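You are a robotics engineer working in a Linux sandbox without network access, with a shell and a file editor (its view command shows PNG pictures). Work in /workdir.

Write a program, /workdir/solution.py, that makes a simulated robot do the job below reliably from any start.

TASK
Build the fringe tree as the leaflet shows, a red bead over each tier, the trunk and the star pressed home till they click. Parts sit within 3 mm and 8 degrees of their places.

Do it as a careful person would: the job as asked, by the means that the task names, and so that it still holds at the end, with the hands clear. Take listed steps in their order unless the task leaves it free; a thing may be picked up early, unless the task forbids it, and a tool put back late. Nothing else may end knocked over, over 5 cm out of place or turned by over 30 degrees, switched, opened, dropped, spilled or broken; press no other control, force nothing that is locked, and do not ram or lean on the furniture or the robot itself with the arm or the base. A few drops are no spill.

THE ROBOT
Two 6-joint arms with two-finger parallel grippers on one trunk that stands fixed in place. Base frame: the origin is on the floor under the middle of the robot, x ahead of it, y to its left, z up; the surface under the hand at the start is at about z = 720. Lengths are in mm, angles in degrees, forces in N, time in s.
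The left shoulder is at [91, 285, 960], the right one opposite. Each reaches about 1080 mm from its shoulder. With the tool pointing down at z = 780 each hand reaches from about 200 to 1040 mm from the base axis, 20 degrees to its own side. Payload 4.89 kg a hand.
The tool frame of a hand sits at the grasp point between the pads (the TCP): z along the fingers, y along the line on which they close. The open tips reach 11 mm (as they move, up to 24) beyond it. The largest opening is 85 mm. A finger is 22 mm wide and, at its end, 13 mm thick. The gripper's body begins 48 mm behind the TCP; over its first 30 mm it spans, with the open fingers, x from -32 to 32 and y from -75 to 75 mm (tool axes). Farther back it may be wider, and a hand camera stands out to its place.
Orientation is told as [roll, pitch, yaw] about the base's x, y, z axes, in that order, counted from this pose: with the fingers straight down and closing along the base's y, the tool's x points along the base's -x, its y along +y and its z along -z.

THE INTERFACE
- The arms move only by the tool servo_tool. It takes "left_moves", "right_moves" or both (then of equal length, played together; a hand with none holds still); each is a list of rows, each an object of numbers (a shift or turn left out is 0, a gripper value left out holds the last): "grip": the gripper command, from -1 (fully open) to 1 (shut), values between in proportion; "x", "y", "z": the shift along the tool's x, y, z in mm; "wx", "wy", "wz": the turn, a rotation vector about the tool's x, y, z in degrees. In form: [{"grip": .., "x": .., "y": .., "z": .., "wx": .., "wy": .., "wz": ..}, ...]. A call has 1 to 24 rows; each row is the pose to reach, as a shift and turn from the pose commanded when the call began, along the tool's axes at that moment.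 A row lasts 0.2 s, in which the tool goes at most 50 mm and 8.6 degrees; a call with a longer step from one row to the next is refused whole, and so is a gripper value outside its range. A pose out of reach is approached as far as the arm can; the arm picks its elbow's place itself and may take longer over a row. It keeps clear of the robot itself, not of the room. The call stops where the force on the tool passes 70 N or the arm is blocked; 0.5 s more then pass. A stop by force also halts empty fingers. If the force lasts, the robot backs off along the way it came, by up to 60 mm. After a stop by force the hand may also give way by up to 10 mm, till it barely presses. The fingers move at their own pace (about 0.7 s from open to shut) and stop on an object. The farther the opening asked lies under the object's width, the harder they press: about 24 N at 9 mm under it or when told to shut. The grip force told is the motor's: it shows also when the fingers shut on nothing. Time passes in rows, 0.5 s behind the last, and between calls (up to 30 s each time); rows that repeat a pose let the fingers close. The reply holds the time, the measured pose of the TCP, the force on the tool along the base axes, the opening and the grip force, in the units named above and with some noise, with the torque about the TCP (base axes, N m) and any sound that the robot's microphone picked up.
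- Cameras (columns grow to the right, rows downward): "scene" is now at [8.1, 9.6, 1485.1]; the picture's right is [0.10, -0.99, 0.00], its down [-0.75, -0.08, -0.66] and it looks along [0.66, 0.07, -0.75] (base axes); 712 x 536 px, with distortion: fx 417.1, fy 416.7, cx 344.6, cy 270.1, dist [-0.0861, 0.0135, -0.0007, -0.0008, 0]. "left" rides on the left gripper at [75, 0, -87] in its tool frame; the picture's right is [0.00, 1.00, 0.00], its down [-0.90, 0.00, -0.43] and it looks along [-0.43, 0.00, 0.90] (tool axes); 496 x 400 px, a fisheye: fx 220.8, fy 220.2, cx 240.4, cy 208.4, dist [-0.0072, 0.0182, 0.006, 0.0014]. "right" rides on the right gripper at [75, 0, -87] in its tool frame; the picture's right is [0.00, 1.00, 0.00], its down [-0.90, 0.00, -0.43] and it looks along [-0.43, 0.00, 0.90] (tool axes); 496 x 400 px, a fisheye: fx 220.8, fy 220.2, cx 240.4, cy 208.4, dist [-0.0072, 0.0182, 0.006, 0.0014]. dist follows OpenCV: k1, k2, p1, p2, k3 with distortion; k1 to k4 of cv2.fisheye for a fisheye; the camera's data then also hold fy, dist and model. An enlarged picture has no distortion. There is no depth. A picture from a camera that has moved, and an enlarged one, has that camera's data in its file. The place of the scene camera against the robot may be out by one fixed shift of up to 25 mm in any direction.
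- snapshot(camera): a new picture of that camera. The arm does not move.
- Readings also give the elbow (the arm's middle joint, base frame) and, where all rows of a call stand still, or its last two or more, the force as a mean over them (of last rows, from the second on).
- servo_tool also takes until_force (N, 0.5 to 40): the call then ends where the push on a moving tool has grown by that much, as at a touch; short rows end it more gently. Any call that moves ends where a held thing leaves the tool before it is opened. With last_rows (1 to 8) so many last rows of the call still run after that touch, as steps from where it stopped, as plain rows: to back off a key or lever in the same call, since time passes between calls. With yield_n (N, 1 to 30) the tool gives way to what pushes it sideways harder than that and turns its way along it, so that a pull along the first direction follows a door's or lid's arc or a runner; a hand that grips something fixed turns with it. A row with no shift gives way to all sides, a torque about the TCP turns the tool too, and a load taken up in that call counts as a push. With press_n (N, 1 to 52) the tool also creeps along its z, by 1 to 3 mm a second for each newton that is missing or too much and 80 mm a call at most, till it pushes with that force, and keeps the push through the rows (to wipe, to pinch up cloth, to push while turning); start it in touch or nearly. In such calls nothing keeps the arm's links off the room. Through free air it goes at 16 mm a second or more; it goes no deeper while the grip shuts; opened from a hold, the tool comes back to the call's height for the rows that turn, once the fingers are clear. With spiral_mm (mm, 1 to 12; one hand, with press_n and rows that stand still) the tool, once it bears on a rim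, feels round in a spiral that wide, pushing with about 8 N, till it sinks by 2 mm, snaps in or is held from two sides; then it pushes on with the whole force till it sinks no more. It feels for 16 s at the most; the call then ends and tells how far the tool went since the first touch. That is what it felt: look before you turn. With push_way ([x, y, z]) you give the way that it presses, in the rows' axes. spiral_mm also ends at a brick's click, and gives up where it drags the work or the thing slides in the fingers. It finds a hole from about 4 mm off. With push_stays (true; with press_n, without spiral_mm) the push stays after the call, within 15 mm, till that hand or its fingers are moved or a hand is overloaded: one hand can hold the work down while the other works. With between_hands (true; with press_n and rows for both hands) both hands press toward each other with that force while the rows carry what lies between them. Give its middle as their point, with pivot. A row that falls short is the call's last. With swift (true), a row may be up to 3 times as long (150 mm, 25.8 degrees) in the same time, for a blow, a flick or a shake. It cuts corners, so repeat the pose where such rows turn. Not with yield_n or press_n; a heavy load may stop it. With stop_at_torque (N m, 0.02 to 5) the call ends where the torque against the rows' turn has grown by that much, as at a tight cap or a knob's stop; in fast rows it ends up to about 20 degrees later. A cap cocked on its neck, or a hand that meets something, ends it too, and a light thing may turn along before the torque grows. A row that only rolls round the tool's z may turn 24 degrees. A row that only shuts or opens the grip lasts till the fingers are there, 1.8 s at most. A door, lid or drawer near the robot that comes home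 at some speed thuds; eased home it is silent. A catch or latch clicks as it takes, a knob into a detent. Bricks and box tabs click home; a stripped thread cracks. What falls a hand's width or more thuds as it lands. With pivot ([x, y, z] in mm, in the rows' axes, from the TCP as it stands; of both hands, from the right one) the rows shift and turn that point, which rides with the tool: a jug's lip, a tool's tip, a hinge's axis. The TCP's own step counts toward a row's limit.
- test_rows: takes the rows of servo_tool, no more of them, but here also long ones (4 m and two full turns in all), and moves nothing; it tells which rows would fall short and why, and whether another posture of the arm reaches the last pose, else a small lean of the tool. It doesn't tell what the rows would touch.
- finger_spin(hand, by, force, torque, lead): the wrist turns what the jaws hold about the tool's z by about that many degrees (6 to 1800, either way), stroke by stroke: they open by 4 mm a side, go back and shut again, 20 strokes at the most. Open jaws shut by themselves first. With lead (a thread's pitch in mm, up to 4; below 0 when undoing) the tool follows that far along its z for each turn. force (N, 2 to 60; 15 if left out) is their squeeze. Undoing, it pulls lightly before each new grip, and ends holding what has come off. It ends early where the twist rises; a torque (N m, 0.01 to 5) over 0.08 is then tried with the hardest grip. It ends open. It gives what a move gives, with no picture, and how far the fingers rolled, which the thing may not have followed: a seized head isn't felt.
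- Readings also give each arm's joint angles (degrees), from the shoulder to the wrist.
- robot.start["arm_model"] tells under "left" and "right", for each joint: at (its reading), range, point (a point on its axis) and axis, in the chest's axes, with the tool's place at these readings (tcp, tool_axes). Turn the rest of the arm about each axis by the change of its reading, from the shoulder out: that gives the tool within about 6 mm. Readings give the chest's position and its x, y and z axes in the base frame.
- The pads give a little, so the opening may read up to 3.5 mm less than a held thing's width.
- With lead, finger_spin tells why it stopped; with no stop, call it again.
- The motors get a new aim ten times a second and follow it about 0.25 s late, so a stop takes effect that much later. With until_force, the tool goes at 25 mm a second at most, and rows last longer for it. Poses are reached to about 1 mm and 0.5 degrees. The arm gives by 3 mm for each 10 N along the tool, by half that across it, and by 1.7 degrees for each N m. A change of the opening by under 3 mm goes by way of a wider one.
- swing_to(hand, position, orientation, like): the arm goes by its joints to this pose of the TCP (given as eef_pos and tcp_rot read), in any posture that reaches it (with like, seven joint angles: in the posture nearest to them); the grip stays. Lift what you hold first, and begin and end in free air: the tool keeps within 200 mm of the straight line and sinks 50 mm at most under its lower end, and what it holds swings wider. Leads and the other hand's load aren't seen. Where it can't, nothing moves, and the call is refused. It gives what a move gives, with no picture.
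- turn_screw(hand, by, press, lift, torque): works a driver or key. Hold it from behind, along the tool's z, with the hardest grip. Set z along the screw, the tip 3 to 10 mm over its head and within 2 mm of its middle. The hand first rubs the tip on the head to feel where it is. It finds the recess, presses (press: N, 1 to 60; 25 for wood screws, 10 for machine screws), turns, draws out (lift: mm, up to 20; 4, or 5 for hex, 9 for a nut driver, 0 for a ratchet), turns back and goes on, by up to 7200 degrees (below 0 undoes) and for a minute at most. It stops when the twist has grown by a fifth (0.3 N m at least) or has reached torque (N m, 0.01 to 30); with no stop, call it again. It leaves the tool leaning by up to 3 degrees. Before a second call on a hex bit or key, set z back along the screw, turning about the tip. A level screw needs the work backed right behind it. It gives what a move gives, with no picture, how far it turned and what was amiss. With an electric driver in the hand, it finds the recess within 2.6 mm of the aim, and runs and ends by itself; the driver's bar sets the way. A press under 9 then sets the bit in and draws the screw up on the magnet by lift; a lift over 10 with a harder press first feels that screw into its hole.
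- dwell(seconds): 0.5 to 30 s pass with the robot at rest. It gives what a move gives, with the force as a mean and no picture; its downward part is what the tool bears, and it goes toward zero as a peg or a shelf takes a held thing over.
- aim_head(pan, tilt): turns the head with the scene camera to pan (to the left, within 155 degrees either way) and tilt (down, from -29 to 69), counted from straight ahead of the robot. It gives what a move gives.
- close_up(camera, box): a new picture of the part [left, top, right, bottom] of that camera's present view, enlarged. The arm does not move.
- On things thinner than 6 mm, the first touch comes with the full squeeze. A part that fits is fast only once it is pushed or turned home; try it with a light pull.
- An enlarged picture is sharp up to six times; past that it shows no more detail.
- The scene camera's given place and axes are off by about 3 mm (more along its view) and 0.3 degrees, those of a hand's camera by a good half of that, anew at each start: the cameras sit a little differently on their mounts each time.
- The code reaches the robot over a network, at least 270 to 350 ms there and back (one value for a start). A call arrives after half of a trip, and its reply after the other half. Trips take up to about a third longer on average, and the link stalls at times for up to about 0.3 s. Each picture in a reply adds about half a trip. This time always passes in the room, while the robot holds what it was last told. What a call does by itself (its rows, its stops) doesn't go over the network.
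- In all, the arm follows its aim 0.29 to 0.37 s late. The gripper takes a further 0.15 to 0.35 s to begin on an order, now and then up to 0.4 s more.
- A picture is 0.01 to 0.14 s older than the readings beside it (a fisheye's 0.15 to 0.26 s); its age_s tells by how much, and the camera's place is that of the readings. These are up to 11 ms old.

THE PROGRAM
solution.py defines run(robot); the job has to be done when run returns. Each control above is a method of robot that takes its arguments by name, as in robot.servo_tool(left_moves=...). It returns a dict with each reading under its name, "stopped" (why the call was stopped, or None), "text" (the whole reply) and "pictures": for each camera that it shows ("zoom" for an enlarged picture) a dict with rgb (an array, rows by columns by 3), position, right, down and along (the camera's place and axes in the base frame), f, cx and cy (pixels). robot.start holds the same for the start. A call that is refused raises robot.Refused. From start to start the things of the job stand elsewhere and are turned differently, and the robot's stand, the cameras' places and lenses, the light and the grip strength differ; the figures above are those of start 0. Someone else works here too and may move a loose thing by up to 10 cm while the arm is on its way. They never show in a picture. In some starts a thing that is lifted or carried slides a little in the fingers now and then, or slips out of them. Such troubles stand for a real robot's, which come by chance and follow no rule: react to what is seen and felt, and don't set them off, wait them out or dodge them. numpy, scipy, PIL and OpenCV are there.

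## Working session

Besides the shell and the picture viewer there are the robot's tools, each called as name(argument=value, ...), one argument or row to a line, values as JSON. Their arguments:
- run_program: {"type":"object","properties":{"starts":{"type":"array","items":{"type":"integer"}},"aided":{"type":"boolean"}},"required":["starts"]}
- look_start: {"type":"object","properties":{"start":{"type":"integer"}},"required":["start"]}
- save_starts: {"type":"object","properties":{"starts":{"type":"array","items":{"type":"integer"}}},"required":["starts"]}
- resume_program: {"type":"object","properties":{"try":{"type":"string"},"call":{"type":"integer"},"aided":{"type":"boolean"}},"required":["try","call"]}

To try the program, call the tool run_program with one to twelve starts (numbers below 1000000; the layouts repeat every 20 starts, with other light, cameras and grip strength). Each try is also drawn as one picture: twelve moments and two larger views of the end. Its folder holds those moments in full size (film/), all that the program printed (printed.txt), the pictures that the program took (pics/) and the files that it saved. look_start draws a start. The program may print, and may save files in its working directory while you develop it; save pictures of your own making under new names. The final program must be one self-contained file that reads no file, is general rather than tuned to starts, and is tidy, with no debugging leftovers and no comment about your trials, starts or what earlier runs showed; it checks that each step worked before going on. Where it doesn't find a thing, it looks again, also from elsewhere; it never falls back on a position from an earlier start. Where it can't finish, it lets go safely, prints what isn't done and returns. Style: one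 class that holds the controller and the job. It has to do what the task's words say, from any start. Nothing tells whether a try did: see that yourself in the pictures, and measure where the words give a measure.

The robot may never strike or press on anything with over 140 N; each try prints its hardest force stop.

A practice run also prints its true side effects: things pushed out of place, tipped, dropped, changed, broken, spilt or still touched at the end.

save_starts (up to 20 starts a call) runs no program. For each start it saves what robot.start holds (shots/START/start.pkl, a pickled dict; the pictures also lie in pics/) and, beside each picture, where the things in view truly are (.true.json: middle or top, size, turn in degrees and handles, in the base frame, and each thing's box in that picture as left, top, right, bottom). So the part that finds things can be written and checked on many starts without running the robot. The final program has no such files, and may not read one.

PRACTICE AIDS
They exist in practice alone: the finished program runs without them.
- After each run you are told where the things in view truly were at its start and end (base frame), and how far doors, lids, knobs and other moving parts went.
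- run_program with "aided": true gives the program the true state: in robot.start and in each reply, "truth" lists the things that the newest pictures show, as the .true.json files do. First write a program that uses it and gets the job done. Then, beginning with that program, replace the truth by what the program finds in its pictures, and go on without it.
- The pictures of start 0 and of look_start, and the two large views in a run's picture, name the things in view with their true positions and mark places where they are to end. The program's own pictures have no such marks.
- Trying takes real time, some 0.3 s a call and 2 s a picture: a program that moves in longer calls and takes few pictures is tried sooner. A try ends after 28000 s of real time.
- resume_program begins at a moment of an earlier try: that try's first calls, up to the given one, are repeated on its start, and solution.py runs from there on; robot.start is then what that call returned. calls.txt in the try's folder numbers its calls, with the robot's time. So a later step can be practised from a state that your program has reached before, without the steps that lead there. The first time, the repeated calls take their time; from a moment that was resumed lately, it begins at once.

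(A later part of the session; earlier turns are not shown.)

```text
{'stopped': None, 'text': 'right hand would fall short: row 1, 2, 3 (row 1: joint 3 at its end (1 is at the shoulder); short by 35.0 mm and 0.0 degrees; another posture of the arm reaches the last pose)', 'right hand would fall short': 'row 1, 2, 3 (row 1: joint 3 at its end (1 is at the shoulder); short by 35.0 mm and 0.0 degrees; another posture of the arm reaches the last pose)', 'truth': [{'name': 'tree stand', 'centre': [533.0, 101.0, 743.0], 'size': [125.0, 125.0, 46.0], 'yaw': 72.0, 'tilt': 0, 'foot_top_z': [720.0, 766.0]}, {'name': 'largest fringe tier', 'centre': [787.0, -120.0, 744.0], 'size': [134.0, 134.0, 48.0], 'yaw': -97.0, 'tilt': 0, 'foot_top_z': [720.0, 768.0]}, {'name': 'spacer bead', 'centre': [769.0, -16.0, 727.0], 'size': [21.0, 21.0, 15.0], 'yaw': -29.0, 'tilt': 0, 'foot_top_z': [720.0, 735.0]}, {'name': 'large fringe tier', 'centre': [719.0, 140.0, 742.0], 'size': [116.0, 116.0, 44.0], 'yaw': 41.0, 'tilt': 0, 'foot_top_z': [720.0, 764.0]}, {'name': 'spacer bead', 'centre': [743.0, 397.0, 727.0], 'size': [21.0, 21.0, 15.0], 'yaw': 159.0, 'tilt': 0, 'foot_top_z': [720.0, 735.0]}, {'name': 'medium fringe tier', 'centre': [613.0, -143.0, 740.0], 'size': [98.0, 98.0, 40.0], 'yaw': 132.0, 'tilt': 0, 'foot_top_z': [720.0, 760.0]}, {'name': 'spacer bead', 'centre': [658.0, -40.0, 727.0], 'size': [21.0, 21.0, 15.0], 'yaw': -145.0, 'tilt': 0, 'foot_top_z': [720.0, 735.0]}, {'name': 'small fringe tier', 'centre': [668.0, 298.0, 738.0], 'size': [79.0, 79.0, 36.0], 'yaw': -174.0, 'tilt': 0, 'foot_top_z': [720.0, 756.0]}, {'name': 'spacer bead', 'centre': [471.0, 223.0, 727.0], 'size': [21.0, 21.0, 15.0], 'yaw': 26.0, 'tilt': 0, 'foot_top_z': [720.0, 735.0]}, {'name': 'smallest fringe tier', 'centre':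 [425.0, -246.0, 736.0], 'size': [61.0, 61.0, 33.0], 'yaw': -98.0, 'tilt': 0, 'foot_top_z': [720.0, 753.0]}, {'name': 'spacer bead', 'centre': [553.0, 371.0, 727.0], 'size': [21.0, 21.0, 15.0], 'yaw': 46.0, 'tilt': 0, 'foot_top_z': [720.0, 735.0]}, {'name': 'tree trunk', 'centre': [666.0, -330.0, 832.0], 'size': [18.0, 18.0, 212.0], 'yaw': -56.0, 'tilt': 0, 'foot_top_z': [726.0, 938.0]}, {'name': 'wooden star', 'centre': [600.0, -376.0, 779.0], 'size': [53.0, 16.0, 59.0], 'yaw': -56.0, 'tilt': 0, 'foot_top_z': [750.0, 809.0]}], 'pictures': {}}

start 3: the program ran to its end; ended at 14 s after 7 calls; force stops 0; side effects: none; picture: runs/007_start3/film.png
truly, at the start (base frame, mm): tree stand middle [666.0, -56.0, 743.0], turned -85.0 degrees; largest fringe tier middle [710.0, -232.0, 744.0], turned -92.0 degrees; spacer bead middle [534.0, 291.0, 727.0], turned -116.0 degrees; large fringe tier middle [763.0, 179.0, 742.0], turned 67.0 degrees; spacer bead middle [588.0, 225.0, 727.0], turned 60.0 degrees; medium fringe tier middle [497.0, -151.0, 740.0], turned -164.0 degrees; spacer bead middle [625.0, 371.0, 727.0], turned 70.0 degrees; small fringe tier middle [829.0, -88.0, 738.0], turned 143.0 degrees; spacer bead middle [757.0, 67.0, 727.0], turned 80.0 degrees; smallest fringe tier middle [482.0, -382.0, 736.0], turned 106.0 degrees; spacer bead middle [450.0, -53.0, 727.0], turned 125.0 degrees; tree trunk middle [791.0, -383.0, 832.0], turned -104.0 degrees; wooden star middle [714.0, -364.0, 779.0], turned -104.0 degrees; trunk holder middle [752.0, -373.0, 740.0], turned -104.0 degrees; blue cord arch middle [715.0, 471.0, 770.0], turned 0.0 degrees; tree leaflet middle [979.0, 210.0, 853.0], turned -90.0 degrees
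truly, at the end (base frame, mm): tree stand middle [666.0, -56.0, 743.0], turned -85.0 degrees; largest fringe tier middle [710.0, -232.0, 744.0], turned -92.0 degrees; spacer bead middle [534.0, 291.0, 727.0], turned -116.0 degrees; large fringe tier middle [763.0, 179.0, 742.0], turned 67.0 degrees; spacer bead middle [588.0, 225.0, 727.0], turned 60.0 degrees; medium fringe tier middle [497.0, -151.0, 740.0], turned -164.0 degrees; spacer bead middle [625.0, 371.0, 727.0], turned 70.0 degrees; small fringe tier middle [829.0, -88.0, 738.0], turned 143.0 degrees; spacer bead middle [757.0, 67.0, 727.0], turned 80.0 degrees; smallest fringe tier middle [482.0, -382.0, 736.0], turned 106.0 degrees; spacer bead middle [450.0, -53.0, 727.0], turned 125.0 degrees; tree trunk middle [791.0, -383.0, 832.0], turned -104.0 degrees; wooden star middle [714.0, -364.0, 779.0], turned -104.0 degrees
l 5.8 [ 380.  860. 1150.] err [-0.5 -0.1  0.3] [-0.1 -0.3 -0. ] F [0.1, 0.8, -0.6] w 85.2 0.1 
r 11.4 [ 380. -860. 1150.] err [ 2.6 -2.9 -2.5] [ 0.3  0.  -0.1] F [0.4, -1.0, 0.0] w 85.1 0.1 
{'stopped': None, 'text': 'right hand would fall short: row 1, 2, 3 (row 1: joint 3 at its end (1 is at the shoulder); short by 36.0 mm and 0.0 degrees; another posture of the arm reaches the last pose)', 'right hand would fall short': 'row 1, 2, 3 (row 1: joint 3 at its end (1 is at the shoulder); short by 36.0 mm and 0.0 degrees; another posture of the arm reaches the last pose)', 'truth': [{'name': 'tree stand', 'centre': [666.0, -56.0, 743.0], 'size': [125.0, 125.0, 46.0], 'yaw': -85.0, 'tilt': 0, 'foot_top_z': [720.0, 766.0]}, {'name': 'largest fringe tier', 'centre': [710.0, -232.0, 744.0], 'size': [134.0, 134.0, 48.0], 'yaw': -92.0, 'tilt': 0, 'foot_top_z': [720.0, 768.0]}, {'name': 'spacer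 bead', 'centre': [534.0, 291.0, 727.0], 'size': [21.0, 21.0, 15.0], 'yaw': -116.0, 'tilt': 0, 'foot_top_z': [720.0, 735.0]}, {'name': 'large fringe tier', 'centre': [763.0, 179.0, 742.0], 'size': [116.0, 116.0, 44.0], 'yaw': 67.0, 'tilt': 0, 'foot_top_z': [720.0, 764.0]}, {'name': 'spacer bead', 'centre': [588.0, 225.0, 727.0], 'size': [21.0, 21.0, 15.0], 'yaw': 60.0, 'tilt': 0, 'foot_top_z': [720.0, 735.0]}, {'name': 'medium fringe tier', 'centre': [497.0, -151.0, 740.0], 'size': [98.0, 98.0, 40.0], 'yaw': -164.0, 'tilt': 0, 'foot_top_z': [720.0, 760.0]}, {'name': 'spacer bead', 'centre': [625.0, 371.0, 727.0], 'size': [21.0, 21.0, 15.0], 'yaw': 70.0, 'tilt': 0, 'foot_top_z': [720.0, 735.0]}, {'name': 'small fringe tier', 'centre': [829.0, -88.0, 738.0], 'size': [79.0, 79.0, 36.0], 'yaw': 143.0, 'tilt': 0, 'foot_top_z': [720.0, 756.0]}, {'name': 'spacer bead', 'centre': [757.0, 67.0, 727.0], 'size': [21.0, 21.0, 15.0], 'yaw': 80.0, 'tilt': 0, 'foot_top_z': [720.0, 735.0]}, {'name': 'smallest fringe tier', 'centre': [482.0, -382.0, 736.0], 'size': [61.0, 61.0, 33.0], 'yaw': 106.0, 'tilt': 0, 'foot_top_z': [720.0, 753.0]}, {'name': 'spacer bead', 'centre': [450.0, -53.0, 727.0], 'size': [21.0, 21.0, 15.0], 'yaw': 125.0, 'tilt': 0, 'foot_top_z': [720.0, 735.0]}, {'name': 'tree trunk', 'centre': [791.0, -383.0, 832.0], 'size': [18.0, 18.0, 212.0], 'yaw': -104.0, 'tilt': 0, 'foot_top_z': [726.0, 938.0]}, {'name': 'wooden star', 'centre': [714.0, -364.0, 779.0], 'size': [53.0, 16.0, 59.0], 'yaw': -104.0, 'tilt': 0, 'foot_top_z': [750.0, 809.0]}], 'pictures': {}}

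start 5: the program ran to its end; ended at 13 s after 7 calls; force stops 0; side effects: none; picture: runs/007_start5/film.png
truly, at the start (base frame, mm): tree stand middle [563.0, -60.0, 743.0], turned -175.0 degrees; largest fringe tier middle [753.0, -125.0, 744.0], turned 133.0 degrees; spacer bead middle [510.0, 407.0, 727.0], turned 156.0 degrees; large fringe tier middle [690.0, 165.0, 742.0], turned 113.0 degrees; spacer bead middle [582.0, 218.0, 727.0], turned -93.0 degrees; medium fringe tier middle [498.0, -342.0, 740.0], turned 92.0 degrees; spacer bead middle [585.0, 72.0, 727.0], turned -108.0 degrees; small fringe tier middle [742.0, 336.0, 738.0], turned -108.0 degrees; spacer bead middle [671.0, 35.0, 727.0], turned -34.0 degrees; smallest fringe tier middle [626.0, -426.0, 736.0], turned -125.0 degrees; spacer bead middle [593.0, 370.0, 727.0], turned 93.0 degrees; tree trunk middle [709.0, -276.0, 832.0], turned -64.0 degrees; wooden star middle [637.0, -311.0, 779.0], turned -64.0 degrees; trunk holder middle [673.0, -293.0, 740.0], turned -64.0 degrees; tree leaflet middle [929.0, 260.0, 853.0], turned -90.0 degrees
truly, at the end (base frame, mm): tree stand middle [563.0, -60.0, 743.0], turned -175.0 degrees; largest fringe tier middle [753.0, -125.0, 744.0], turned 133.0 degrees; spacer bead middle [510.0, 407.0, 727.0], turned 156.0 degrees; large fringe tier middle [690.0, 165.0, 742.0], turned 113.0 degrees; spacer bead middle [582.0, 218.0, 727.0], turned -93.0 degrees; medium fringe tier middle [498.0, -342.0, 740.0], turned 92.0 degrees; spacer bead middle [585.0, 72.0, 727.0], turned -108.0 degrees; small fringe tier middle [742.0, 336.0, 738.0], turned -108.0 degrees; spacer bead middle [671.0, 35.0, 727.0], turned -34.0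 degrees; smallest fringe tier middle [626.0, -426.0, 736.0], turned -125.0 degrees; spacer bead middle [593.0, 370.0, 727.0], turned 93.0 degrees; tree trunk middle [709.0, -276.0, 832.0], turned -64.0 degrees; wooden star middle [637.0, -311.0, 779.0], turned -64.0 degrees
l 5.6 [ 380.  860. 1150.] err [-1.7  0.4  1.6] [-0.1 -0.1 -0. ] F [-0.1, -0.9, -0.3] w 85.3 0.1 
r 10.7 [ 380. -860. 1150.] err [-2.  -0.8 -0.6] [ 0.4 -0.3  0.2] F [-0.4, -0.2, 0.7] w 85.2 0.1 
{'stopped': None, 'text': 'right hand would fall short: row 1, 2, 3 (row 1: joint 3 at its end (1 is at the shoulder); short by 35.0 mm and 0.0 degrees; another posture of the arm reaches the last pose)', 'right hand would fall short': 'row 1, 2, 3 (row 1: joint 3 at its end (1 is at the shoulder); short by 35.0 mm and 0.0 degrees; another posture of the arm reaches the last pose)', 'truth': [{'name': 'tree stand', 'centre': [563.0, -60.0, 743.0], 'size': [125.0, 125.0, 46.0], 'yaw': -175.0, 'tilt': 0, 'foot_top_z': [720.0, 766.0]}, {'name': 'largest fringe tier', 'centre': [753.0, -125.0, 744.0], 'size': [134.0, 134.0, 48.0], 'yaw': 133.0, 'tilt': 0, 'foot_top_z': [720.0, 768.0]}, {'name': 'spacer bead', 'centre': [510.0, 407.0, 727.0], 'size': [21.0, 21.0, 15.0], 'yaw': 156.0, 'tilt': 0, 'foot_top_z': [720.0, 735.0]}, {'name': 'large fringe tier', 'centre': [690.0, 165.0, 742.0], 'size': [116.0, 116.0, 44.0], 'yaw': 113.0, 'tilt': 0, 'foot_top_z': [720.0, 764.0]}, {'name': 'spacer bead', 'centre': [582.0, 218.0, 727.0], 'size': [21.0, 21.0, 15.0], 'yaw': -93.0, 'tilt': 0, 'foot_top_z': [720.0, 735.0]}, {'name': 'medium fringe tier', 'centre': [498.0, -342.0, 740.0], 'size': [98.0, 98.0, 40.0], 'yaw': 92.0, 'tilt': 0, 'foot_top_z': [720.0, 760.0]}, {'name': 'spacer bead', 'centre': [585.0, 72.0, 727.0], 'size':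 [21.0, 21.0, 15.0], 'yaw': -108.0, 'tilt': 0, 'foot_top_z': [720.0, 735.0]}, {'name': 'small fringe tier', 'centre': [742.0, 336.0, 738.0], 'size': [79.0, 79.0, 36.0], 'yaw': -108.0, 'tilt': 0, 'foot_top_z': [720.0, 756.0]}, {'name': 'spacer bead', 'centre': [671.0, 35.0, 727.0], 'size': [21.0, 21.0, 15.0], 'yaw': -34.0, 'tilt': 0, 'foot_top_z': [720.0, 735.0]}, {'name': 'smallest fringe tier', 'centre': [626.0, -426.0, 736.0], 'size': [61.0, 61.0, 33.0], 'yaw': -125.0, 'tilt': 0, 'foot_top_z': [720.0, 753.0]}, {'name': 'spacer bead', 'centre': [593.0, 370.0, 727.0], 'size': [21.0, 21.0, 15.0], 'yaw': 93.0, 'tilt': 0, 'foot_top_z': [720.0, 735.0]}, {'name': 'tree trunk', 'centre': [709.0, -276.0, 832.0], 'size': [18.0, 18.0, 212.0], 'yaw': -64.0, 'tilt': 0, 'foot_top_z': [726.0, 938.0]}, {'name': 'wooden star', 'centre': [637.0, -311.0, 779.0], 'size': [53.0, 16.0, 59.0], 'yaw': -64.0, 'tilt': 0, 'foot_top_z': [750.0, 809.0]}], 'pictures': {}}

start 7: the program ran to its end; ended at 14 s after 7 calls; force stops 0; side effects: none; picture: runs/007_start7/film.png
truly, at the start (base frame, mm): tree stand middle [604.0, -30.0, 743.0], turned 173.0 degrees; largest fringe tier middle [850.0, -139.0, 744.0], turned 100.0 degrees; spacer bead middle [702.0, 313.0, 727.0], turned 93.0 degrees; large fringe tier middle [643.0, 185.0, 742.0], turned 160.0 degrees; spacer bead middle [753.0, 271.0, 727.0], turned 4.0 degrees; medium fringe tier middle [570.0, -190.0, 740.0], turned -31.0 degrees; spacer bead middle [465.0, -10.0, 727.0], turned 138.0 degrees; small fringe tier middle [698.0, 402.0, 738.0], turned 107.0 degrees; spacer bead middle [481.0, 114.0, 727.0], turned 10.0 degrees; smallest fringe tier middle [505.0, -323.0, 736.0], turned 32.0 degrees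; spacer bead middle [522.0, 163.0, 727.0], turned 146.0 degrees; tree trunk middle [763.0, -342.0, 832.0], turned -102.0 degrees; wooden star middle [685.0, -325.0, 779.0], turned -102.0 degrees; trunk holder middle [724.0, -334.0, 740.0], turned -102.0 degrees
truly, at the end (base frame, mm): tree stand middle [604.0, -30.0, 743.0], turned 173.0 degrees; largest fringe tier middle [850.0, -139.0, 744.0], turned 100.0 degrees; spacer bead middle [702.0, 313.0, 727.0], turned 93.0 degrees; large fringe tier middle [643.0, 185.0, 742.0], turned 160.0 degrees; spacer bead middle [753.0, 271.0, 727.0], turned 4.0 degrees; medium fringe tier middle [570.0, -190.0, 740.0], turned -31.0 degrees; spacer bead middle [465.0, -10.0, 727.0], turned 138.0 degrees; small fringe tier middle [698.0, 402.0, 738.0], turned 107.0 degrees; spacer bead middle [481.0, 114.0, 727.0], turned 10.0 degrees; smallest fringe tier middle [505.0, -323.0, 736.0], turned 32.0 degrees; spacer bead middle [522.0, 163.0, 727.0], turned 146.0 degrees; tree trunk middle [763.0, -342.0, 832.0], turned -102.0 degrees; wooden star middle [685.0, -325.0, 779.0], turned -102.0 degrees
l 6.5 [ 380.  860. 1150.] err [ 0.1 -0.9  0.3] [ 0.   0.  -0.1] F [-0.1, 0.0, 0.1] w 85.1 0.1 
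r 11.7 [ 380. -860. 1150.] err [-1.2 -0.3 -1. ] [ 0.3  0.2 -0. ] F [0.8, 0.4, -0.3] w 84.9 0.0 
{'stopped': None, 'text': 'right hand would fall short: row 1, 2, 3 (row 1: joint 3 at its end (1 is at the shoulder); short by 32.0 mm and 0.0 degrees; another posture of the arm reaches the last pose)', 'right hand would fall short': 'row 1, 2, 3 (row 1: joint 3 at its end (1 is at the shoulder); short by 32.0 mm and 0.0 degrees; another posture of the arm reaches the last pose)', 'truth': [{'name': 'tree stand', 'centre': [604.0, -30.0, 743.0], 'size': [125.0, 125.0, 46.0], 'yaw': 173.0, 'tilt': 0, 'foot_top_z': [720.0, 766.0]}, {'name': 'largest fringe tier', 'centre': [850.0, -139.0, 744.0], 'size': [134.0, 134.0, 48.0], 'yaw': 100.0, 'tilt': 0, 'foot_top_z': [720.0, 768.0]}, {'name': 'spacer bead', 'centre': [702.0, 313.0, 727.0], 'size': [21.0, 21.0, 15.0], 'yaw': 93.0, 'tilt': 0, 'foot_top_z': [720.0, 735.0]}, {'name': 'large fringe tier', 'centre': [643.0, 185.0, 742.0], 'size': [116.0, 116.0, 44.0], 'yaw': 160.0, 'tilt': 0, 'foot_top_z': [720.0, 764.0]}, {'name': 'spacer bead', 'centre': [753.0, 271.0, 727.0], 'size': [21.0, 21.0, 15.0], 'yaw': 4.0, 'tilt': 0, 'foot_top_z': [720.0, 735.0]}, {'name': 'medium fringe tier', 'centre': [570.0, -190.0, 740.0], 'size': [98.0, 98.0, 40.0], 'yaw': -31.0, 'tilt': 0, 'foot_top_z': [720.0, 760.0]}, {'name': 'spacer bead', 'centre': [465.0, -10.0, 727.0], 'size': [21.0, 21.0, 15.0], 'yaw': 138.0, 'tilt': 0, 'foot_top_z': [720.0, 735.0]}, {'name': 'small fringe tier', 'centre': [698.0, 402.0, 738.0], 'size': [79.0, 79.0, 36.0], 'yaw': 107.0, 'tilt': 0, 'foot_top_z': [720.0, 756.0]}, {'name': 'spacer bead', 'centre': [481.0, 114.0, 727.0], 'size': [21.0, 21.0, 15.0], 'yaw': 10.0, 'tilt': 0, 'foot_top_z': [720.0, 735.0]}, {'name': 'smallest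 fringe tier', 'centre': [505.0, -323.0, 736.0], 'size': [61.0, 61.0, 33.0], 'yaw': 32.0, 'tilt': 0, 'foot_top_z': [720.0, 753.0]}, {'name': 'spacer bead', 'centre': [522.0, 163.0, 727.0], 'size': [21.0, 21.0, 15.0], 'yaw': 146.0, 'tilt': 0, 'foot_top_z': [720.0, 735.0]}, {'name': 'tree trunk', 'centre': [763.0, -342.0, 832.0], 'size': [18.0, 18.0, 212.0], 'yaw': -102.0, 'tilt': 0, 'foot_top_z': [726.0, 938.0]}, {'name': 'wooden star', 'centre': [685.0, -325.0, 779.0], 'size': [53.0, 16.0, 59.0], 'yaw': -102.0, 'tilt': 0, 'foot_top_z': [750.0, 809.0]}], 'pictures': {}}

start 9: the program ran to its end; ended at 15 s after 7 calls; force stops 0; side effects: none; picture: runs/007_start9/film.png
truly, at the start (base frame, mm): tree stand middle [525.0, 100.0, 743.0], turned -90.0 degrees; largest fringe tier middle [713.0, 13.0, 744.0], turned -81.0 degrees; spacer bead middle [339.0, 302.0, 727.0], turned -52.0 degrees; large fringe tier middle [621.0, 256.0, 742.0], turned 111.0 degrees; spacer bead middle [306.0, 201.0, 727.0], turned -38.0 degrees; medium fringe tier middle [454.0, -51.0, 740.0], turned 146.0 degrees; spacer bead middle [370.0, 106.0, 727.0], turned -124.0 degrees; small fringe tier middle [380.0, 437.0, 738.0], turned -140.0 degrees; spacer bead middle [434.0, 302.0, 727.0], turned -165.0 degrees; smallest fringe tier middle [283.0, -131.0, 736.0], turned 123.0 degrees; spacer bead middle [467.0, 216.0, 727.0], turned -163.0 degrees; tree trunk middle [589.0, -222.0, 832.0], turned -116.0 degrees; wooden star middle [517.0, -187.0, 779.0], turned -116.0 degrees; tree leaflet middle [829.0, 360.0, 853.0], turned -90.0 degrees; trunk holder middle [553.0, -205.0, 740.0], turned -116.0 degrees; blue cord arch middle [565.0, 621.0, 770.0],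 turned 0.0 degrees
truly, at the end (base frame, mm): tree stand middle [525.0, 100.0, 743.0], turned -90.0 degrees; largest fringe tier middle [713.0, 13.0, 744.0], turned -81.0 degrees; spacer bead middle [339.0, 302.0, 727.0], turned -52.0 degrees; large fringe tier middle [621.0, 256.0, 742.0], turned 111.0 degrees; spacer bead middle [306.0, 201.0, 727.0], turned -38.0 degrees; medium fringe tier middle [454.0, -51.0, 740.0], turned 146.0 degrees; spacer bead middle [370.0, 106.0, 727.0], turned -124.0 degrees; small fringe tier middle [380.0, 437.0, 738.0], turned -140.0 degrees; spacer bead middle [434.0, 302.0, 727.0], turned -165.0 degrees; smallest fringe tier middle [283.0, -131.0, 736.0], turned 123.0 degrees; spacer bead middle [467.0, 216.0, 727.0], turned -163.0 degrees; tree trunk middle [589.0, -222.0, 832.0], turned -116.0 degrees; wooden star middle [517.0, -187.0, 779.0], turned -116.0 degrees; orange cord arch middle [565.0, 709.0, 798.0], turned 0.0 degrees; green cord arch middle [565.0, 665.0, 784.0], turned 0.0 degrees; stone plinth middle [535.0, 900.0, 737.0], turned -90.0 degrees
hort': 'row 1, 2, 3 (row 1: joint 3 at its end (1 is at the shoulder); short by 36.0 mm and 0.0 degrees; another posture of the arm reaches the last pose)', 'truth': [{'name': 'tree stand', 'centre': [525.0, 100.0, 743.0], 'size': [125.0, 125.0, 46.0], 'yaw': -90.0, 'tilt': 0, 'foot_top_z': [720.0, 766.0]}, {'name': 'largest fringe tier', 'centre': [713.0, 13.0, 744.0], 'size': [134.0, 134.0, 48.0], 'yaw': -81.0, 'tilt': 0, 'foot_top_z': [720.0, 768.0]}, {'name': 'spacer bead', 'centre': [339.0, 302.0, 727.0], 'size': [21.0, 21.0, 15.0], 'yaw': -52.0, 'tilt': 0, 'foot_top_z': [720.0, 735.0]}, {'name': 'large fringe tier', 'centre': [621.0, 256.0, 742.0], 'size': [116.0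, 116.0, 44.0], 'yaw': 111.0, 'tilt': 0, 'foot_top_z': [720.0, 764.0]}, {'name': 'spacer bead', 'centre': [306.0, 201.0, 727.0], 'size': [21.0, 21.0, 15.0], 'yaw': -38.0, 'tilt': 0, 'foot_top_z': [720.0, 735.0]}, {'name': 'medium fringe tier', 'centre': [454.0, -51.0, 740.0], 'size': [98.0, 98.0, 40.0], 'yaw': 146.0, 'tilt': 0, 'foot_top_z': [720.0, 760.0]}, {'name': 'spacer bead', 'centre': [370.0, 106.0, 727.0], 'size': [21.0, 21.0, 15.0], 'yaw': -124.0, 'tilt': 0, 'foot_top_z': [720.0, 735.0]}, {'name': 'small fringe tier', 'centre': [380.0, 437.0, 738.0], 'size': [79.0, 79.0, 36.0], 'yaw': -140.0, 'tilt': 0, 'foot_top_z': [720.0, 756.0]}, {'name': 'spacer bead', 'centre': [434.0, 302.0, 727.0], 'size': [21.0, 21.0, 15.0], 'yaw': -165.0, 'tilt': 0, 'foot_top_z': [720.0, 735.0]}, {'name': 'smallest fringe tier', 'centre': [283.0, -131.0, 736.0], 'size': [61.0, 61.0, 33.0], 'yaw': 123.0, 'tilt': 0, 'foot_top_z': [720.0, 753.0]}, {'name': 'spacer bead', 'centre': [467.0, 216.0, 727.0], 'size': [21.0, 21.0, 15.0], 'yaw': -163.0, 'tilt': 0, 'foot_top_z': [720.0, 735.0]}, {'name': 'tree trunk', 'centre': [589.0, -222.0, 832.0], 'size': [18.0, 18.0, 212.0], 'yaw': -116.0, 'tilt': 0, 'foot_top_z': [726.0, 938.0]}, {'name': 'wooden star', 'centre': [517.0, -187.0, 779.0], 'size': [53.0, 16.0, 59.0], 'yaw': -116.0, 'tilt': 0, 'foot_top_z': [750.0, 809.0]}, {'name': 'orange cord arch', 'centre': [565.0, 709.0, 798.0], 'size': [193.0, 12.0, 142.0], 'yaw': 0.0, 'tilt': 0, 'foot_top_z': [727.0, 869.0]}, {'name': 'green cord arch', 'centre': [565.0, 665.0, 784.0], 'size': [137.0, 12.0, 114.0], 'yaw': 0.0, 'tilt': 0, 'foot_top_z': [727.0, 841.0]}, {'name': 'stone plinth', 'centre': [535.0, 900.0, 737.0], 'size': [250.0, 72.0, 34.0], 'yaw': -90.0, 'tilt': 0, 'foot_top_z': [720.0, 754.0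]}], 'pictures': {}}

start 10: the program ran to its end; ended at 13 s after 7 calls; force stops 0; side effects: none; picture: runs/007_start10/film.png
truly, at the start (base frame, mm): tree stand middle [356.0, 246.0, 743.0], turned -108.0 degrees; largest fringe tier middle [791.0, -4.0, 744.0], turned 155.0 degrees; spacer bead middle [505.0, 91.0, 727.0], turned -90.0 degrees; large fringe tier middle [679.0, 172.0, 742.0], turned 8.0 degrees; spacer bead middle [547.0, 117.0, 727.0], turned 10.0 degrees; medium fringe tier middle [509.0, -53.0, 740.0], turned 47.0 degrees; spacer bead middle [637.0, -8.0, 727.0], turned -165.0 degrees; small fringe tier middle [580.0, 446.0, 738.0], turned 78.0 degrees; spacer bead middle [555.0, 296.0, 727.0], turned 46.0 degrees; smallest fringe tier middle [697.0, -148.0, 736.0], turned 180.0 degrees; spacer bead middle [528.0, 249.0, 727.0], turned 92.0 degrees; tree trunk middle [615.0, -295.0, 832.0], turned -121.0 degrees; wooden star middle [546.0, -254.0, 779.0], turned -121.0 degrees; tree leaflet middle [865.0, 324.0, 853.0], turned -89.0 degrees; blue cord arch middle [615.0, 571.0, 770.0], turned 0.0 degrees; trunk holder middle [581.0, -274.0, 740.0], turned -121.0 degrees
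truly, at the end (base frame, mm): tree stand middle [356.0, 246.0, 743.0], turned -108.0 degrees; largest fringe tier middle [791.0, -4.0, 744.0], turned 155.0 degrees; spacer bead middle [505.0, 91.0, 727.0], turned -90.0 degrees; large fringe tier middle [679.0, 172.0, 742.0], turned 8.0 degrees; spacer bead middle [547.0, 117.0, 727.0], turned 10.0 degrees; medium fringe tier middle [509.0, -53.0, 740.0], turned 47.0 degrees; spacer bead middle [637.0, -8.0, 727.0], turned -165.0 degrees; small fringe tier middle [580.0, 446.0, 738.0], turned 78.0 degrees; spacer bead middle [555.0, 296.0, 727.0], turned 46.0 degrees; smallest fringe tier middle [697.0, -148.0, 736.0], turned 180.0 degrees; spacer bead middle [528.0, 249.0, 727.0], turned 92.0 degrees; tree trunk middle [615.0, -295.0, 832.0], turned -121.0 degrees; wooden star middle [546.0, -254.0, 779.0], turned -121.0 degrees
l 5.4 [ 380.  860. 1150.] err [-0.5 -1.5  0.4] [-0.2 -0.1  0.1] F [-0.2, -0.2, -0.2] w 85.1 0.1 
r 11.1 [ 380. -860. 1150.] err [-1.2 -3.7  0. ] [ 0.2 -0.1 -0.1] F [-0.3, -0.9, 0.6] w 85.3 0.0 
{'stopped': None, 'text': 'right hand would fall short: row 1, 2, 3 (row 1: joint 3 at its end (1 is at the shoulder); short by 35.0 mm and 0.0 degrees; another posture of the arm reaches the last pose)', 'right hand would fall short': 'row 1, 2, 3 (row 1: joint 3 at its end (1 is at the shoulder); short by 35.0 mm and 0.0 degrees; another posture of the arm reaches the last pose)', 'truth': [{'name': 'tree stand', 'centre': [356.0, 246.0, 743.0], 'size': [125.0, 125.0, 46.0], 'yaw': -108.0, 'tilt': 0, 'foot_top_z': [720.0, 766.0]}, {'name': 'largest fringe tier', 'centre': [791.0, -4.0, 744.0], 'size': [134.0, 134.0, 48.0], 'yaw': 155.0, 'tilt': 0, 'foot_top_z': [720.0, 768.0]}, {'name': 'spacer bead',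 'centre': [505.0, 91.0, 727.0], 'size': [21.0, 21.0, 15.0], 'yaw': -90.0, 'tilt': 0, 'foot_top_z': [720.0, 735.0]}, {'name': 'large fringe tier', 'centre': [679.0, 172.0, 742.0], 'size': [116.0, 116.0, 44.0], 'yaw': 8.0, 'tilt': 0, 'foot_top_z': [720.0, 764.0]}, {'name': 'spacer bead', 'centre': [547.0, 117.0, 727.0], 'size': [21.0, 21.0, 15.0], 'yaw': 10.0, 'tilt': 0, 'foot_top_z': [720.0, 735.0]}, {'name': 'medium fringe tier', 'centre': [509.0, -53.0, 740.0], 'size': [98.0, 98.0, 40.0], 'yaw': 47.0, 'tilt': 0, 'foot_top_z': [720.0, 760.0]}, {'name': 'spacer bead', 'centre': [637.0, -8.0, 727.0], 'size': [21.0, 21.0, 15.0], 'yaw': -165.0, 'tilt': 0, 'foot_top_z': [720.0, 735.0]}, {'name': 'small fringe tier', 'centre': [580.0, 446.0, 738.0], 'size': [79.0, 79.0, 36.0], 'yaw': 78.0, 'tilt': 0, 'foot_top_z': [720.0, 756.0]}, {'name': 'spacer bead', 'centre': [555.0, 296.0, 727.0], 'size': [21.0, 21.0, 15.0], 'yaw': 46.0, 'tilt': 0, 'foot_top_z': [720.0, 735.0]}, {'name': 'smallest fringe tier', 'centre': [697.0, -148.0, 736.0], 'size': [61.0, 61.0, 33.0], 'yaw': 180.0, 'tilt': 0, 'foot_top_z': [720.0, 753.0]}, {'name': 'spacer bead', 'centre': [528.0, 249.0, 727.0], 'size': [21.0, 21.0, 15.0], 'yaw': 92.0, 'tilt': 0, 'foot_top_z': [720.0, 735.0]}, {'name': 'tree trunk', 'centre': [615.0, -295.0, 832.0], 'size': [18.0, 18.0, 212.0], 'yaw': -121.0, 'tilt': 0, 'foot_top_z': [726.0, 938.0]}, {'name': 'wooden star', 'centre': [546.0, -254.0, 779.0], 'size': [53.0, 16.0, 59.0], 'yaw': -121.0, 'tilt': 0, 'foot_top_z': [750.0, 809.0]}], 'pictures': {}}

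start 12: the program ran to its end; ended at 13 s after 7 calls; force stops 0; side effects: none; picture: runs/007_start12/film.png
truly, at the start (base frame, mm): tree stand middle [598.0, 110.0, 743.0], turned 6.0 degrees; largest fringe tier middle [581.0, -105.0, 744.0], turned -90.0 degrees; spacer bead middle [732.0, 150.0, 727.0], turned -40.0 degrees; large fringe tier middle [376.0, 375.0, 742.0], turned -33.0 degrees; spacer bead middle [457.0, 129.0, 727.0], turned -43.0 degrees; medium fringe tier middle [303.0, -125.0, 740.0], turned -116.0 degrees; spacer bead middle [449.0, -56.0, 727.0], turned -98.0 degrees; small fringe tier middle [631.0, 353.0, 738.0], turned -118.0 degrees; spacer bead middle [520.0, 337.0, 727.0], turned 67.0 degrees; smallest fringe tier middle [891.0, -133.0, 736.0], turned -45.0 degrees; spacer bead middle [478.0, 180.0, 727.0], turned -99.0 degrees; tree trunk middle [631.0, -243.0, 832.0], turned -81.0 degrees; wooden star middle [552.0, -255.0, 779.0], turned -81.0 degrees; tree leaflet middle [867.0, 348.0, 853.0], turned -89.0 degrees; trunk holder middle [592.0, -249.0, 740.0], turned -81.0 degrees; blue cord arch middle [615.0, 621.0, 770.0], turned 0.0 degrees
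truly, at the end (base frame, mm): tree stand middle [598.0, 110.0, 743.0], turned 6.0 degrees; largest fringe tier middle [581.0, -105.0, 744.0], turned -90.0 degrees; spacer bead middle [732.0, 150.0, 727.0], turned -40.0 degrees; large fringe tier middle [376.0, 375.0, 742.0], turned -33.0 degrees; spacer bead middle [457.0, 129.0, 727.0], turned -43.0 degrees; medium fringe tier middle [303.0, -125.0, 740.0], turned -116.0 degrees; spacer bead middle [449.0, -56.0, 727.0], turned -98.0 degrees; small fringe tier middle [631.0, 353.0, 738.0], turned -118.0 degrees; spacer bead middle [520.0, 337.0, 727.0], turned 67.0 degrees; smallest fringe tier middle [891.0, -133.0, 736.0], turned -45.0 degrees; spacer bead middle [478.0, 180.0, 727.0], turned -99.0 degrees; tree trunk middle [631.0, -243.0, 832.0], turned -81.0 degrees; wooden star middle [552.0, -255.0, 779.0], turned -81.0 degrees; orange cord arch middle [615.0, 709.0, 798.0], turned 0.0 degrees
5 -1.3 -0.7] [ 0.2  0.1 -0.1] F [-0.4, -0.3, -0.1] w 85.0 0.1 
{'stopped': None, 'text': 'right hand would fall short: row 1, 2, 3 (row 1: joint 3 at its end (1 is at the shoulder); short by 35.0 mm and 0.0 degrees; another posture of the arm reaches the last pose)', 'right hand would fall short': 'row 1, 2, 3 (row 1: joint 3 at its end (1 is at the shoulder); short by 35.0 mm and 0.0 degrees; another posture of the arm reaches the last pose)', 'truth': [{'name': 'tree stand', 'centre': [598.0, 110.0, 743.0], 'size': [125.0, 125.0, 46.0], 'yaw': 6.0, 'tilt': 0, 'foot_top_z': [720.0, 766.0]}, {'name': 'largest fringe tier', 'centre': [581.0, -105.0, 744.0], 'size': [134.0, 134.0, 48.0], 'yaw': -90.0, 'tilt': 0, 'foot_top_z': [720.0, 768.0]}, {'name': 'spacer bead', 'centre': [732.0, 150.0, 727.0], 'size': [21.0, 21.0,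 15.0], 'yaw': -40.0, 'tilt': 0, 'foot_top_z': [720.0, 735.0]}, {'name': 'large fringe tier', 'centre': [376.0, 375.0, 742.0], 'size': [116.0, 116.0, 44.0], 'yaw': -33.0, 'tilt': 0, 'foot_top_z': [720.0, 764.0]}, {'name': 'spacer bead', 'centre': [457.0, 129.0, 727.0], 'size': [21.0, 21.0, 15.0], 'yaw': -43.0, 'tilt': 0, 'foot_top_z': [720.0, 735.0]}, {'name': 'medium fringe tier', 'centre': [303.0, -125.0, 740.0], 'size': [98.0, 98.0, 40.0], 'yaw': -116.0, 'tilt': 0, 'foot_top_z': [720.0, 760.0]}, {'name': 'spacer bead', 'centre': [449.0, -56.0, 727.0], 'size': [21.0, 21.0, 15.0], 'yaw': -98.0, 'tilt': 0, 'foot_top_z': [720.0, 735.0]}, {'name': 'small fringe tier', 'centre': [631.0, 353.0, 738.0], 'size': [79.0, 79.0, 36.0], 'yaw': -118.0, 'tilt': 0, 'foot_top_z': [720.0, 756.0]}, {'name': 'spacer bead', 'centre': [520.0, 337.0, 727.0], 'size': [21.0, 21.0, 15.0], 'yaw': 67.0, 'tilt': 0, 'foot_top_z': [720.0, 735.0]}, {'name': 'smallest fringe tier', 'centre': [891.0, -133.0, 736.0], 'size': [61.0, 61.0, 33.0], 'yaw': -45.0, 'tilt': 0, 'foot_top_z': [720.0, 753.0]}, {'name': 'spacer bead', 'centre': [478.0, 180.0, 727.0], 'size': [21.0, 21.0, 15.0], 'yaw': -99.0, 'tilt': 0, 'foot_top_z': [720.0, 735.0]}, {'name': 'tree trunk', 'centre': [631.0, -243.0, 832.0], 'size': [18.0, 18.0, 212.0], 'yaw': -81.0, 'tilt': 0, 'foot_top_z': [726.0, 938.0]}, {'name': 'wooden star', 'centre': [552.0, -255.0, 779.0], 'size': [53.0, 16.0, 59.0], 'yaw': -81.0, 'tilt': 0, 'foot_top_z': [750.0, 809.0]}, {'name': 'orange cord arch', 'centre': [615.0, 709.0, 798.0], 'size': [193.0, 12.0, 142.0], 'yaw': 0.0, 'tilt': 0, 'foot_top_z': [727.0, 869.0]}], 'pictures': {}}

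start 16: the program ran to its end; ended at 15 s after 7 calls; force stops 0; side effects: none; picture: runs/007_start16/film.png
truly, at the start (base frame, mm): tree stand middle [534.0, 22.0, 743.0], turned 10.0 degrees; largest fringe tier middle [782.0, -67.0, 744.0], turned 34.0 degrees; spacer bead middle [356.0, -94.0, 727.0], turned -65.0 degrees; large fringe tier middle [360.0, 397.0, 742.0], turned 171.0 degrees; spacer bead middle [651.0, 84.0, 727.0], turned 86.0 degrees; medium fringe tier middle [329.0, 23.0, 740.0], turned -68.0 degrees; spacer bead middle [606.0, 433.0, 727.0], turned -106.0 degrees; small fringe tier middle [560.0, 286.0, 738.0], turned 58.0 degrees; spacer bead middle [320.0, 246.0, 727.0], turned 48.0 degrees; smallest fringe tier middle [373.0, -255.0, 736.0], turned 120.0 degrees; spacer bead middle [368.0, 184.0, 727.0], turned -66.0 degrees; tree trunk middle [688.0, -276.0, 832.0], turned -117.0 degrees; wooden star middle [616.0, -240.0, 779.0], turned -117.0 degrees; trunk holder middle [652.0, -258.0, 740.0], turned -117.0 degrees; tree leaflet middle [825.0, 347.0, 853.0], turned -88.0 degrees; blue cord arch middle [565.0, 571.0, 770.0], turned 0.0 degrees
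truly, at the end (base frame, mm): tree stand middle [534.0, 22.0, 743.0], turned 10.0 degrees; largest fringe tier middle [782.0, -67.0, 744.0], turned 34.0 degrees; spacer bead middle [356.0, -94.0, 727.0], turned -65.0 degrees; large fringe tier middle [360.0, 397.0, 742.0], turned 171.0 degrees; spacer bead middle [651.0, 84.0, 727.0], turned 86.0 degrees; medium fringe tier middle [329.0, 23.0, 740.0], turned -68.0 degrees; spacer bead middle [606.0, 433.0, 727.0], turned -106.0 degrees; small fringe tier middle [560.0, 286.0, 738.0], turned 58.0 degrees; spacer bead middle [320.0, 246.0, 727.0], turned 48.0 degrees; smallest fringe tier middle [373.0, -255.0, 736.0], turned 120.0 degrees; spacer bead middle [368.0, 184.0, 727.0], turned -66.0 degrees; tree trunk middle [688.0, -276.0, 832.0], turned -117.0 degrees; wooden star middle [616.0, -240.0, 779.0], turned -117.0 degrees; orange cord arch middle [565.0, 659.0, 798.0], turned 0.0 degrees; stone plinth middle [535.0, 850.0, 737.0], turned -90.0 degrees
: joint 3 at its end (1 is at the shoulder); short by 36.0 mm and 0.0 degrees; another posture of the arm reaches the last pose)', 'right hand would fall short': 'row 1, 2, 3 (row 1: joint 3 at its end (1 is at the shoulder); short by 36.0 mm and 0.0 degrees; another posture of the arm reaches the last pose)', 'truth': [{'name': 'tree stand', 'centre': [534.0, 22.0, 743.0], 'size': [125.0, 125.0, 46.0], 'yaw': 10.0, 'tilt': 0, 'foot_top_z': [720.0, 766.0]}, {'name': 'largest fringe tier', 'centre': [782.0, -67.0, 744.0], 'size': [134.0, 134.0, 48.0], 'yaw': 34.0, 'tilt': 0, 'foot_top_z': [720.0, 768.0]}, {'name': 'spacer bead', 'centre': [356.0, -94.0, 727.0], 'size': [21.0, 21.0, 15.0], 'yaw': -65.0, 'tilt': 0, 'foot_top_z': [720.0, 735.0]}, {'name': 'large fringe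 tier', 'centre': [360.0, 397.0, 742.0], 'size': [116.0, 116.0, 44.0], 'yaw': 171.0, 'tilt': 0, 'foot_top_z': [720.0, 764.0]}, {'name': 'spacer bead', 'centre': [651.0, 84.0, 727.0], 'size': [21.0, 21.0, 15.0], 'yaw': 86.0, 'tilt': 0, 'foot_top_z': [720.0, 735.0]}, {'name': 'medium fringe tier', 'centre': [329.0, 23.0, 740.0], 'size': [98.0, 98.0, 40.0], 'yaw': -68.0, 'tilt': 0, 'foot_top_z': [720.0, 760.0]}, {'name': 'spacer bead', 'centre': [606.0, 433.0, 727.0], 'size': [21.0, 21.0, 15.0], 'yaw': -106.0, 'tilt': 0, 'foot_top_z': [720.0, 735.0]}, {'name': 'small fringe tier', 'centre': [560.0, 286.0, 738.0], 'size': [79.0, 79.0, 36.0], 'yaw': 58.0, 'tilt': 0, 'foot_top_z': [720.0, 756.0]}, {'name': 'spacer bead', 'centre': [320.0, 246.0, 727.0], 'size': [21.0, 21.0, 15.0], 'yaw': 48.0, 'tilt': 0, 'foot_top_z': [720.0, 735.0]}, {'name': 'smallest fringe tier', 'centre': [373.0, -255.0, 736.0], 'size': [61.0, 61.0, 33.0], 'yaw': 120.0, 'tilt': 0, 'foot_top_z': [720.0, 753.0]}, {'name': 'spacer bead', 'centre': [368.0, 184.0, 727.0], 'size': [21.0, 21.0, 15.0], 'yaw': -66.0, 'tilt': 0, 'foot_top_z': [720.0, 735.0]}, {'name': 'tree trunk', 'centre': [688.0, -276.0, 832.0], 'size': [18.0, 18.0, 212.0], 'yaw': -117.0, 'tilt': 0, 'foot_top_z': [726.0, 938.0]}, {'name': 'wooden star', 'centre': [616.0, -240.0, 779.0], 'size': [53.0, 16.0, 59.0], 'yaw': -117.0, 'tilt': 0, 'foot_top_z': [750.0, 809.0]}, {'name': 'orange cord arch', 'centre': [565.0, 659.0, 798.0], 'size': [193.0, 12.0, 142.0], 'yaw': 0.0, 'tilt': 0, 'foot_top_z': [727.0, 869.0]}, {'name': 'stone plinth', 'centre': [535.0, 850.0, 737.0], 'size': [250.0, 72.0, 34.0], 'yaw': -90.0, 'tilt': 0, 'foot_top_z': [720.0, 754.0]}], 'pictures': {}}

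start 17: the program ran to its end; ended at 13 s after 7 calls; force stops 0; side effects: none; picture: runs/007_start17/film.png
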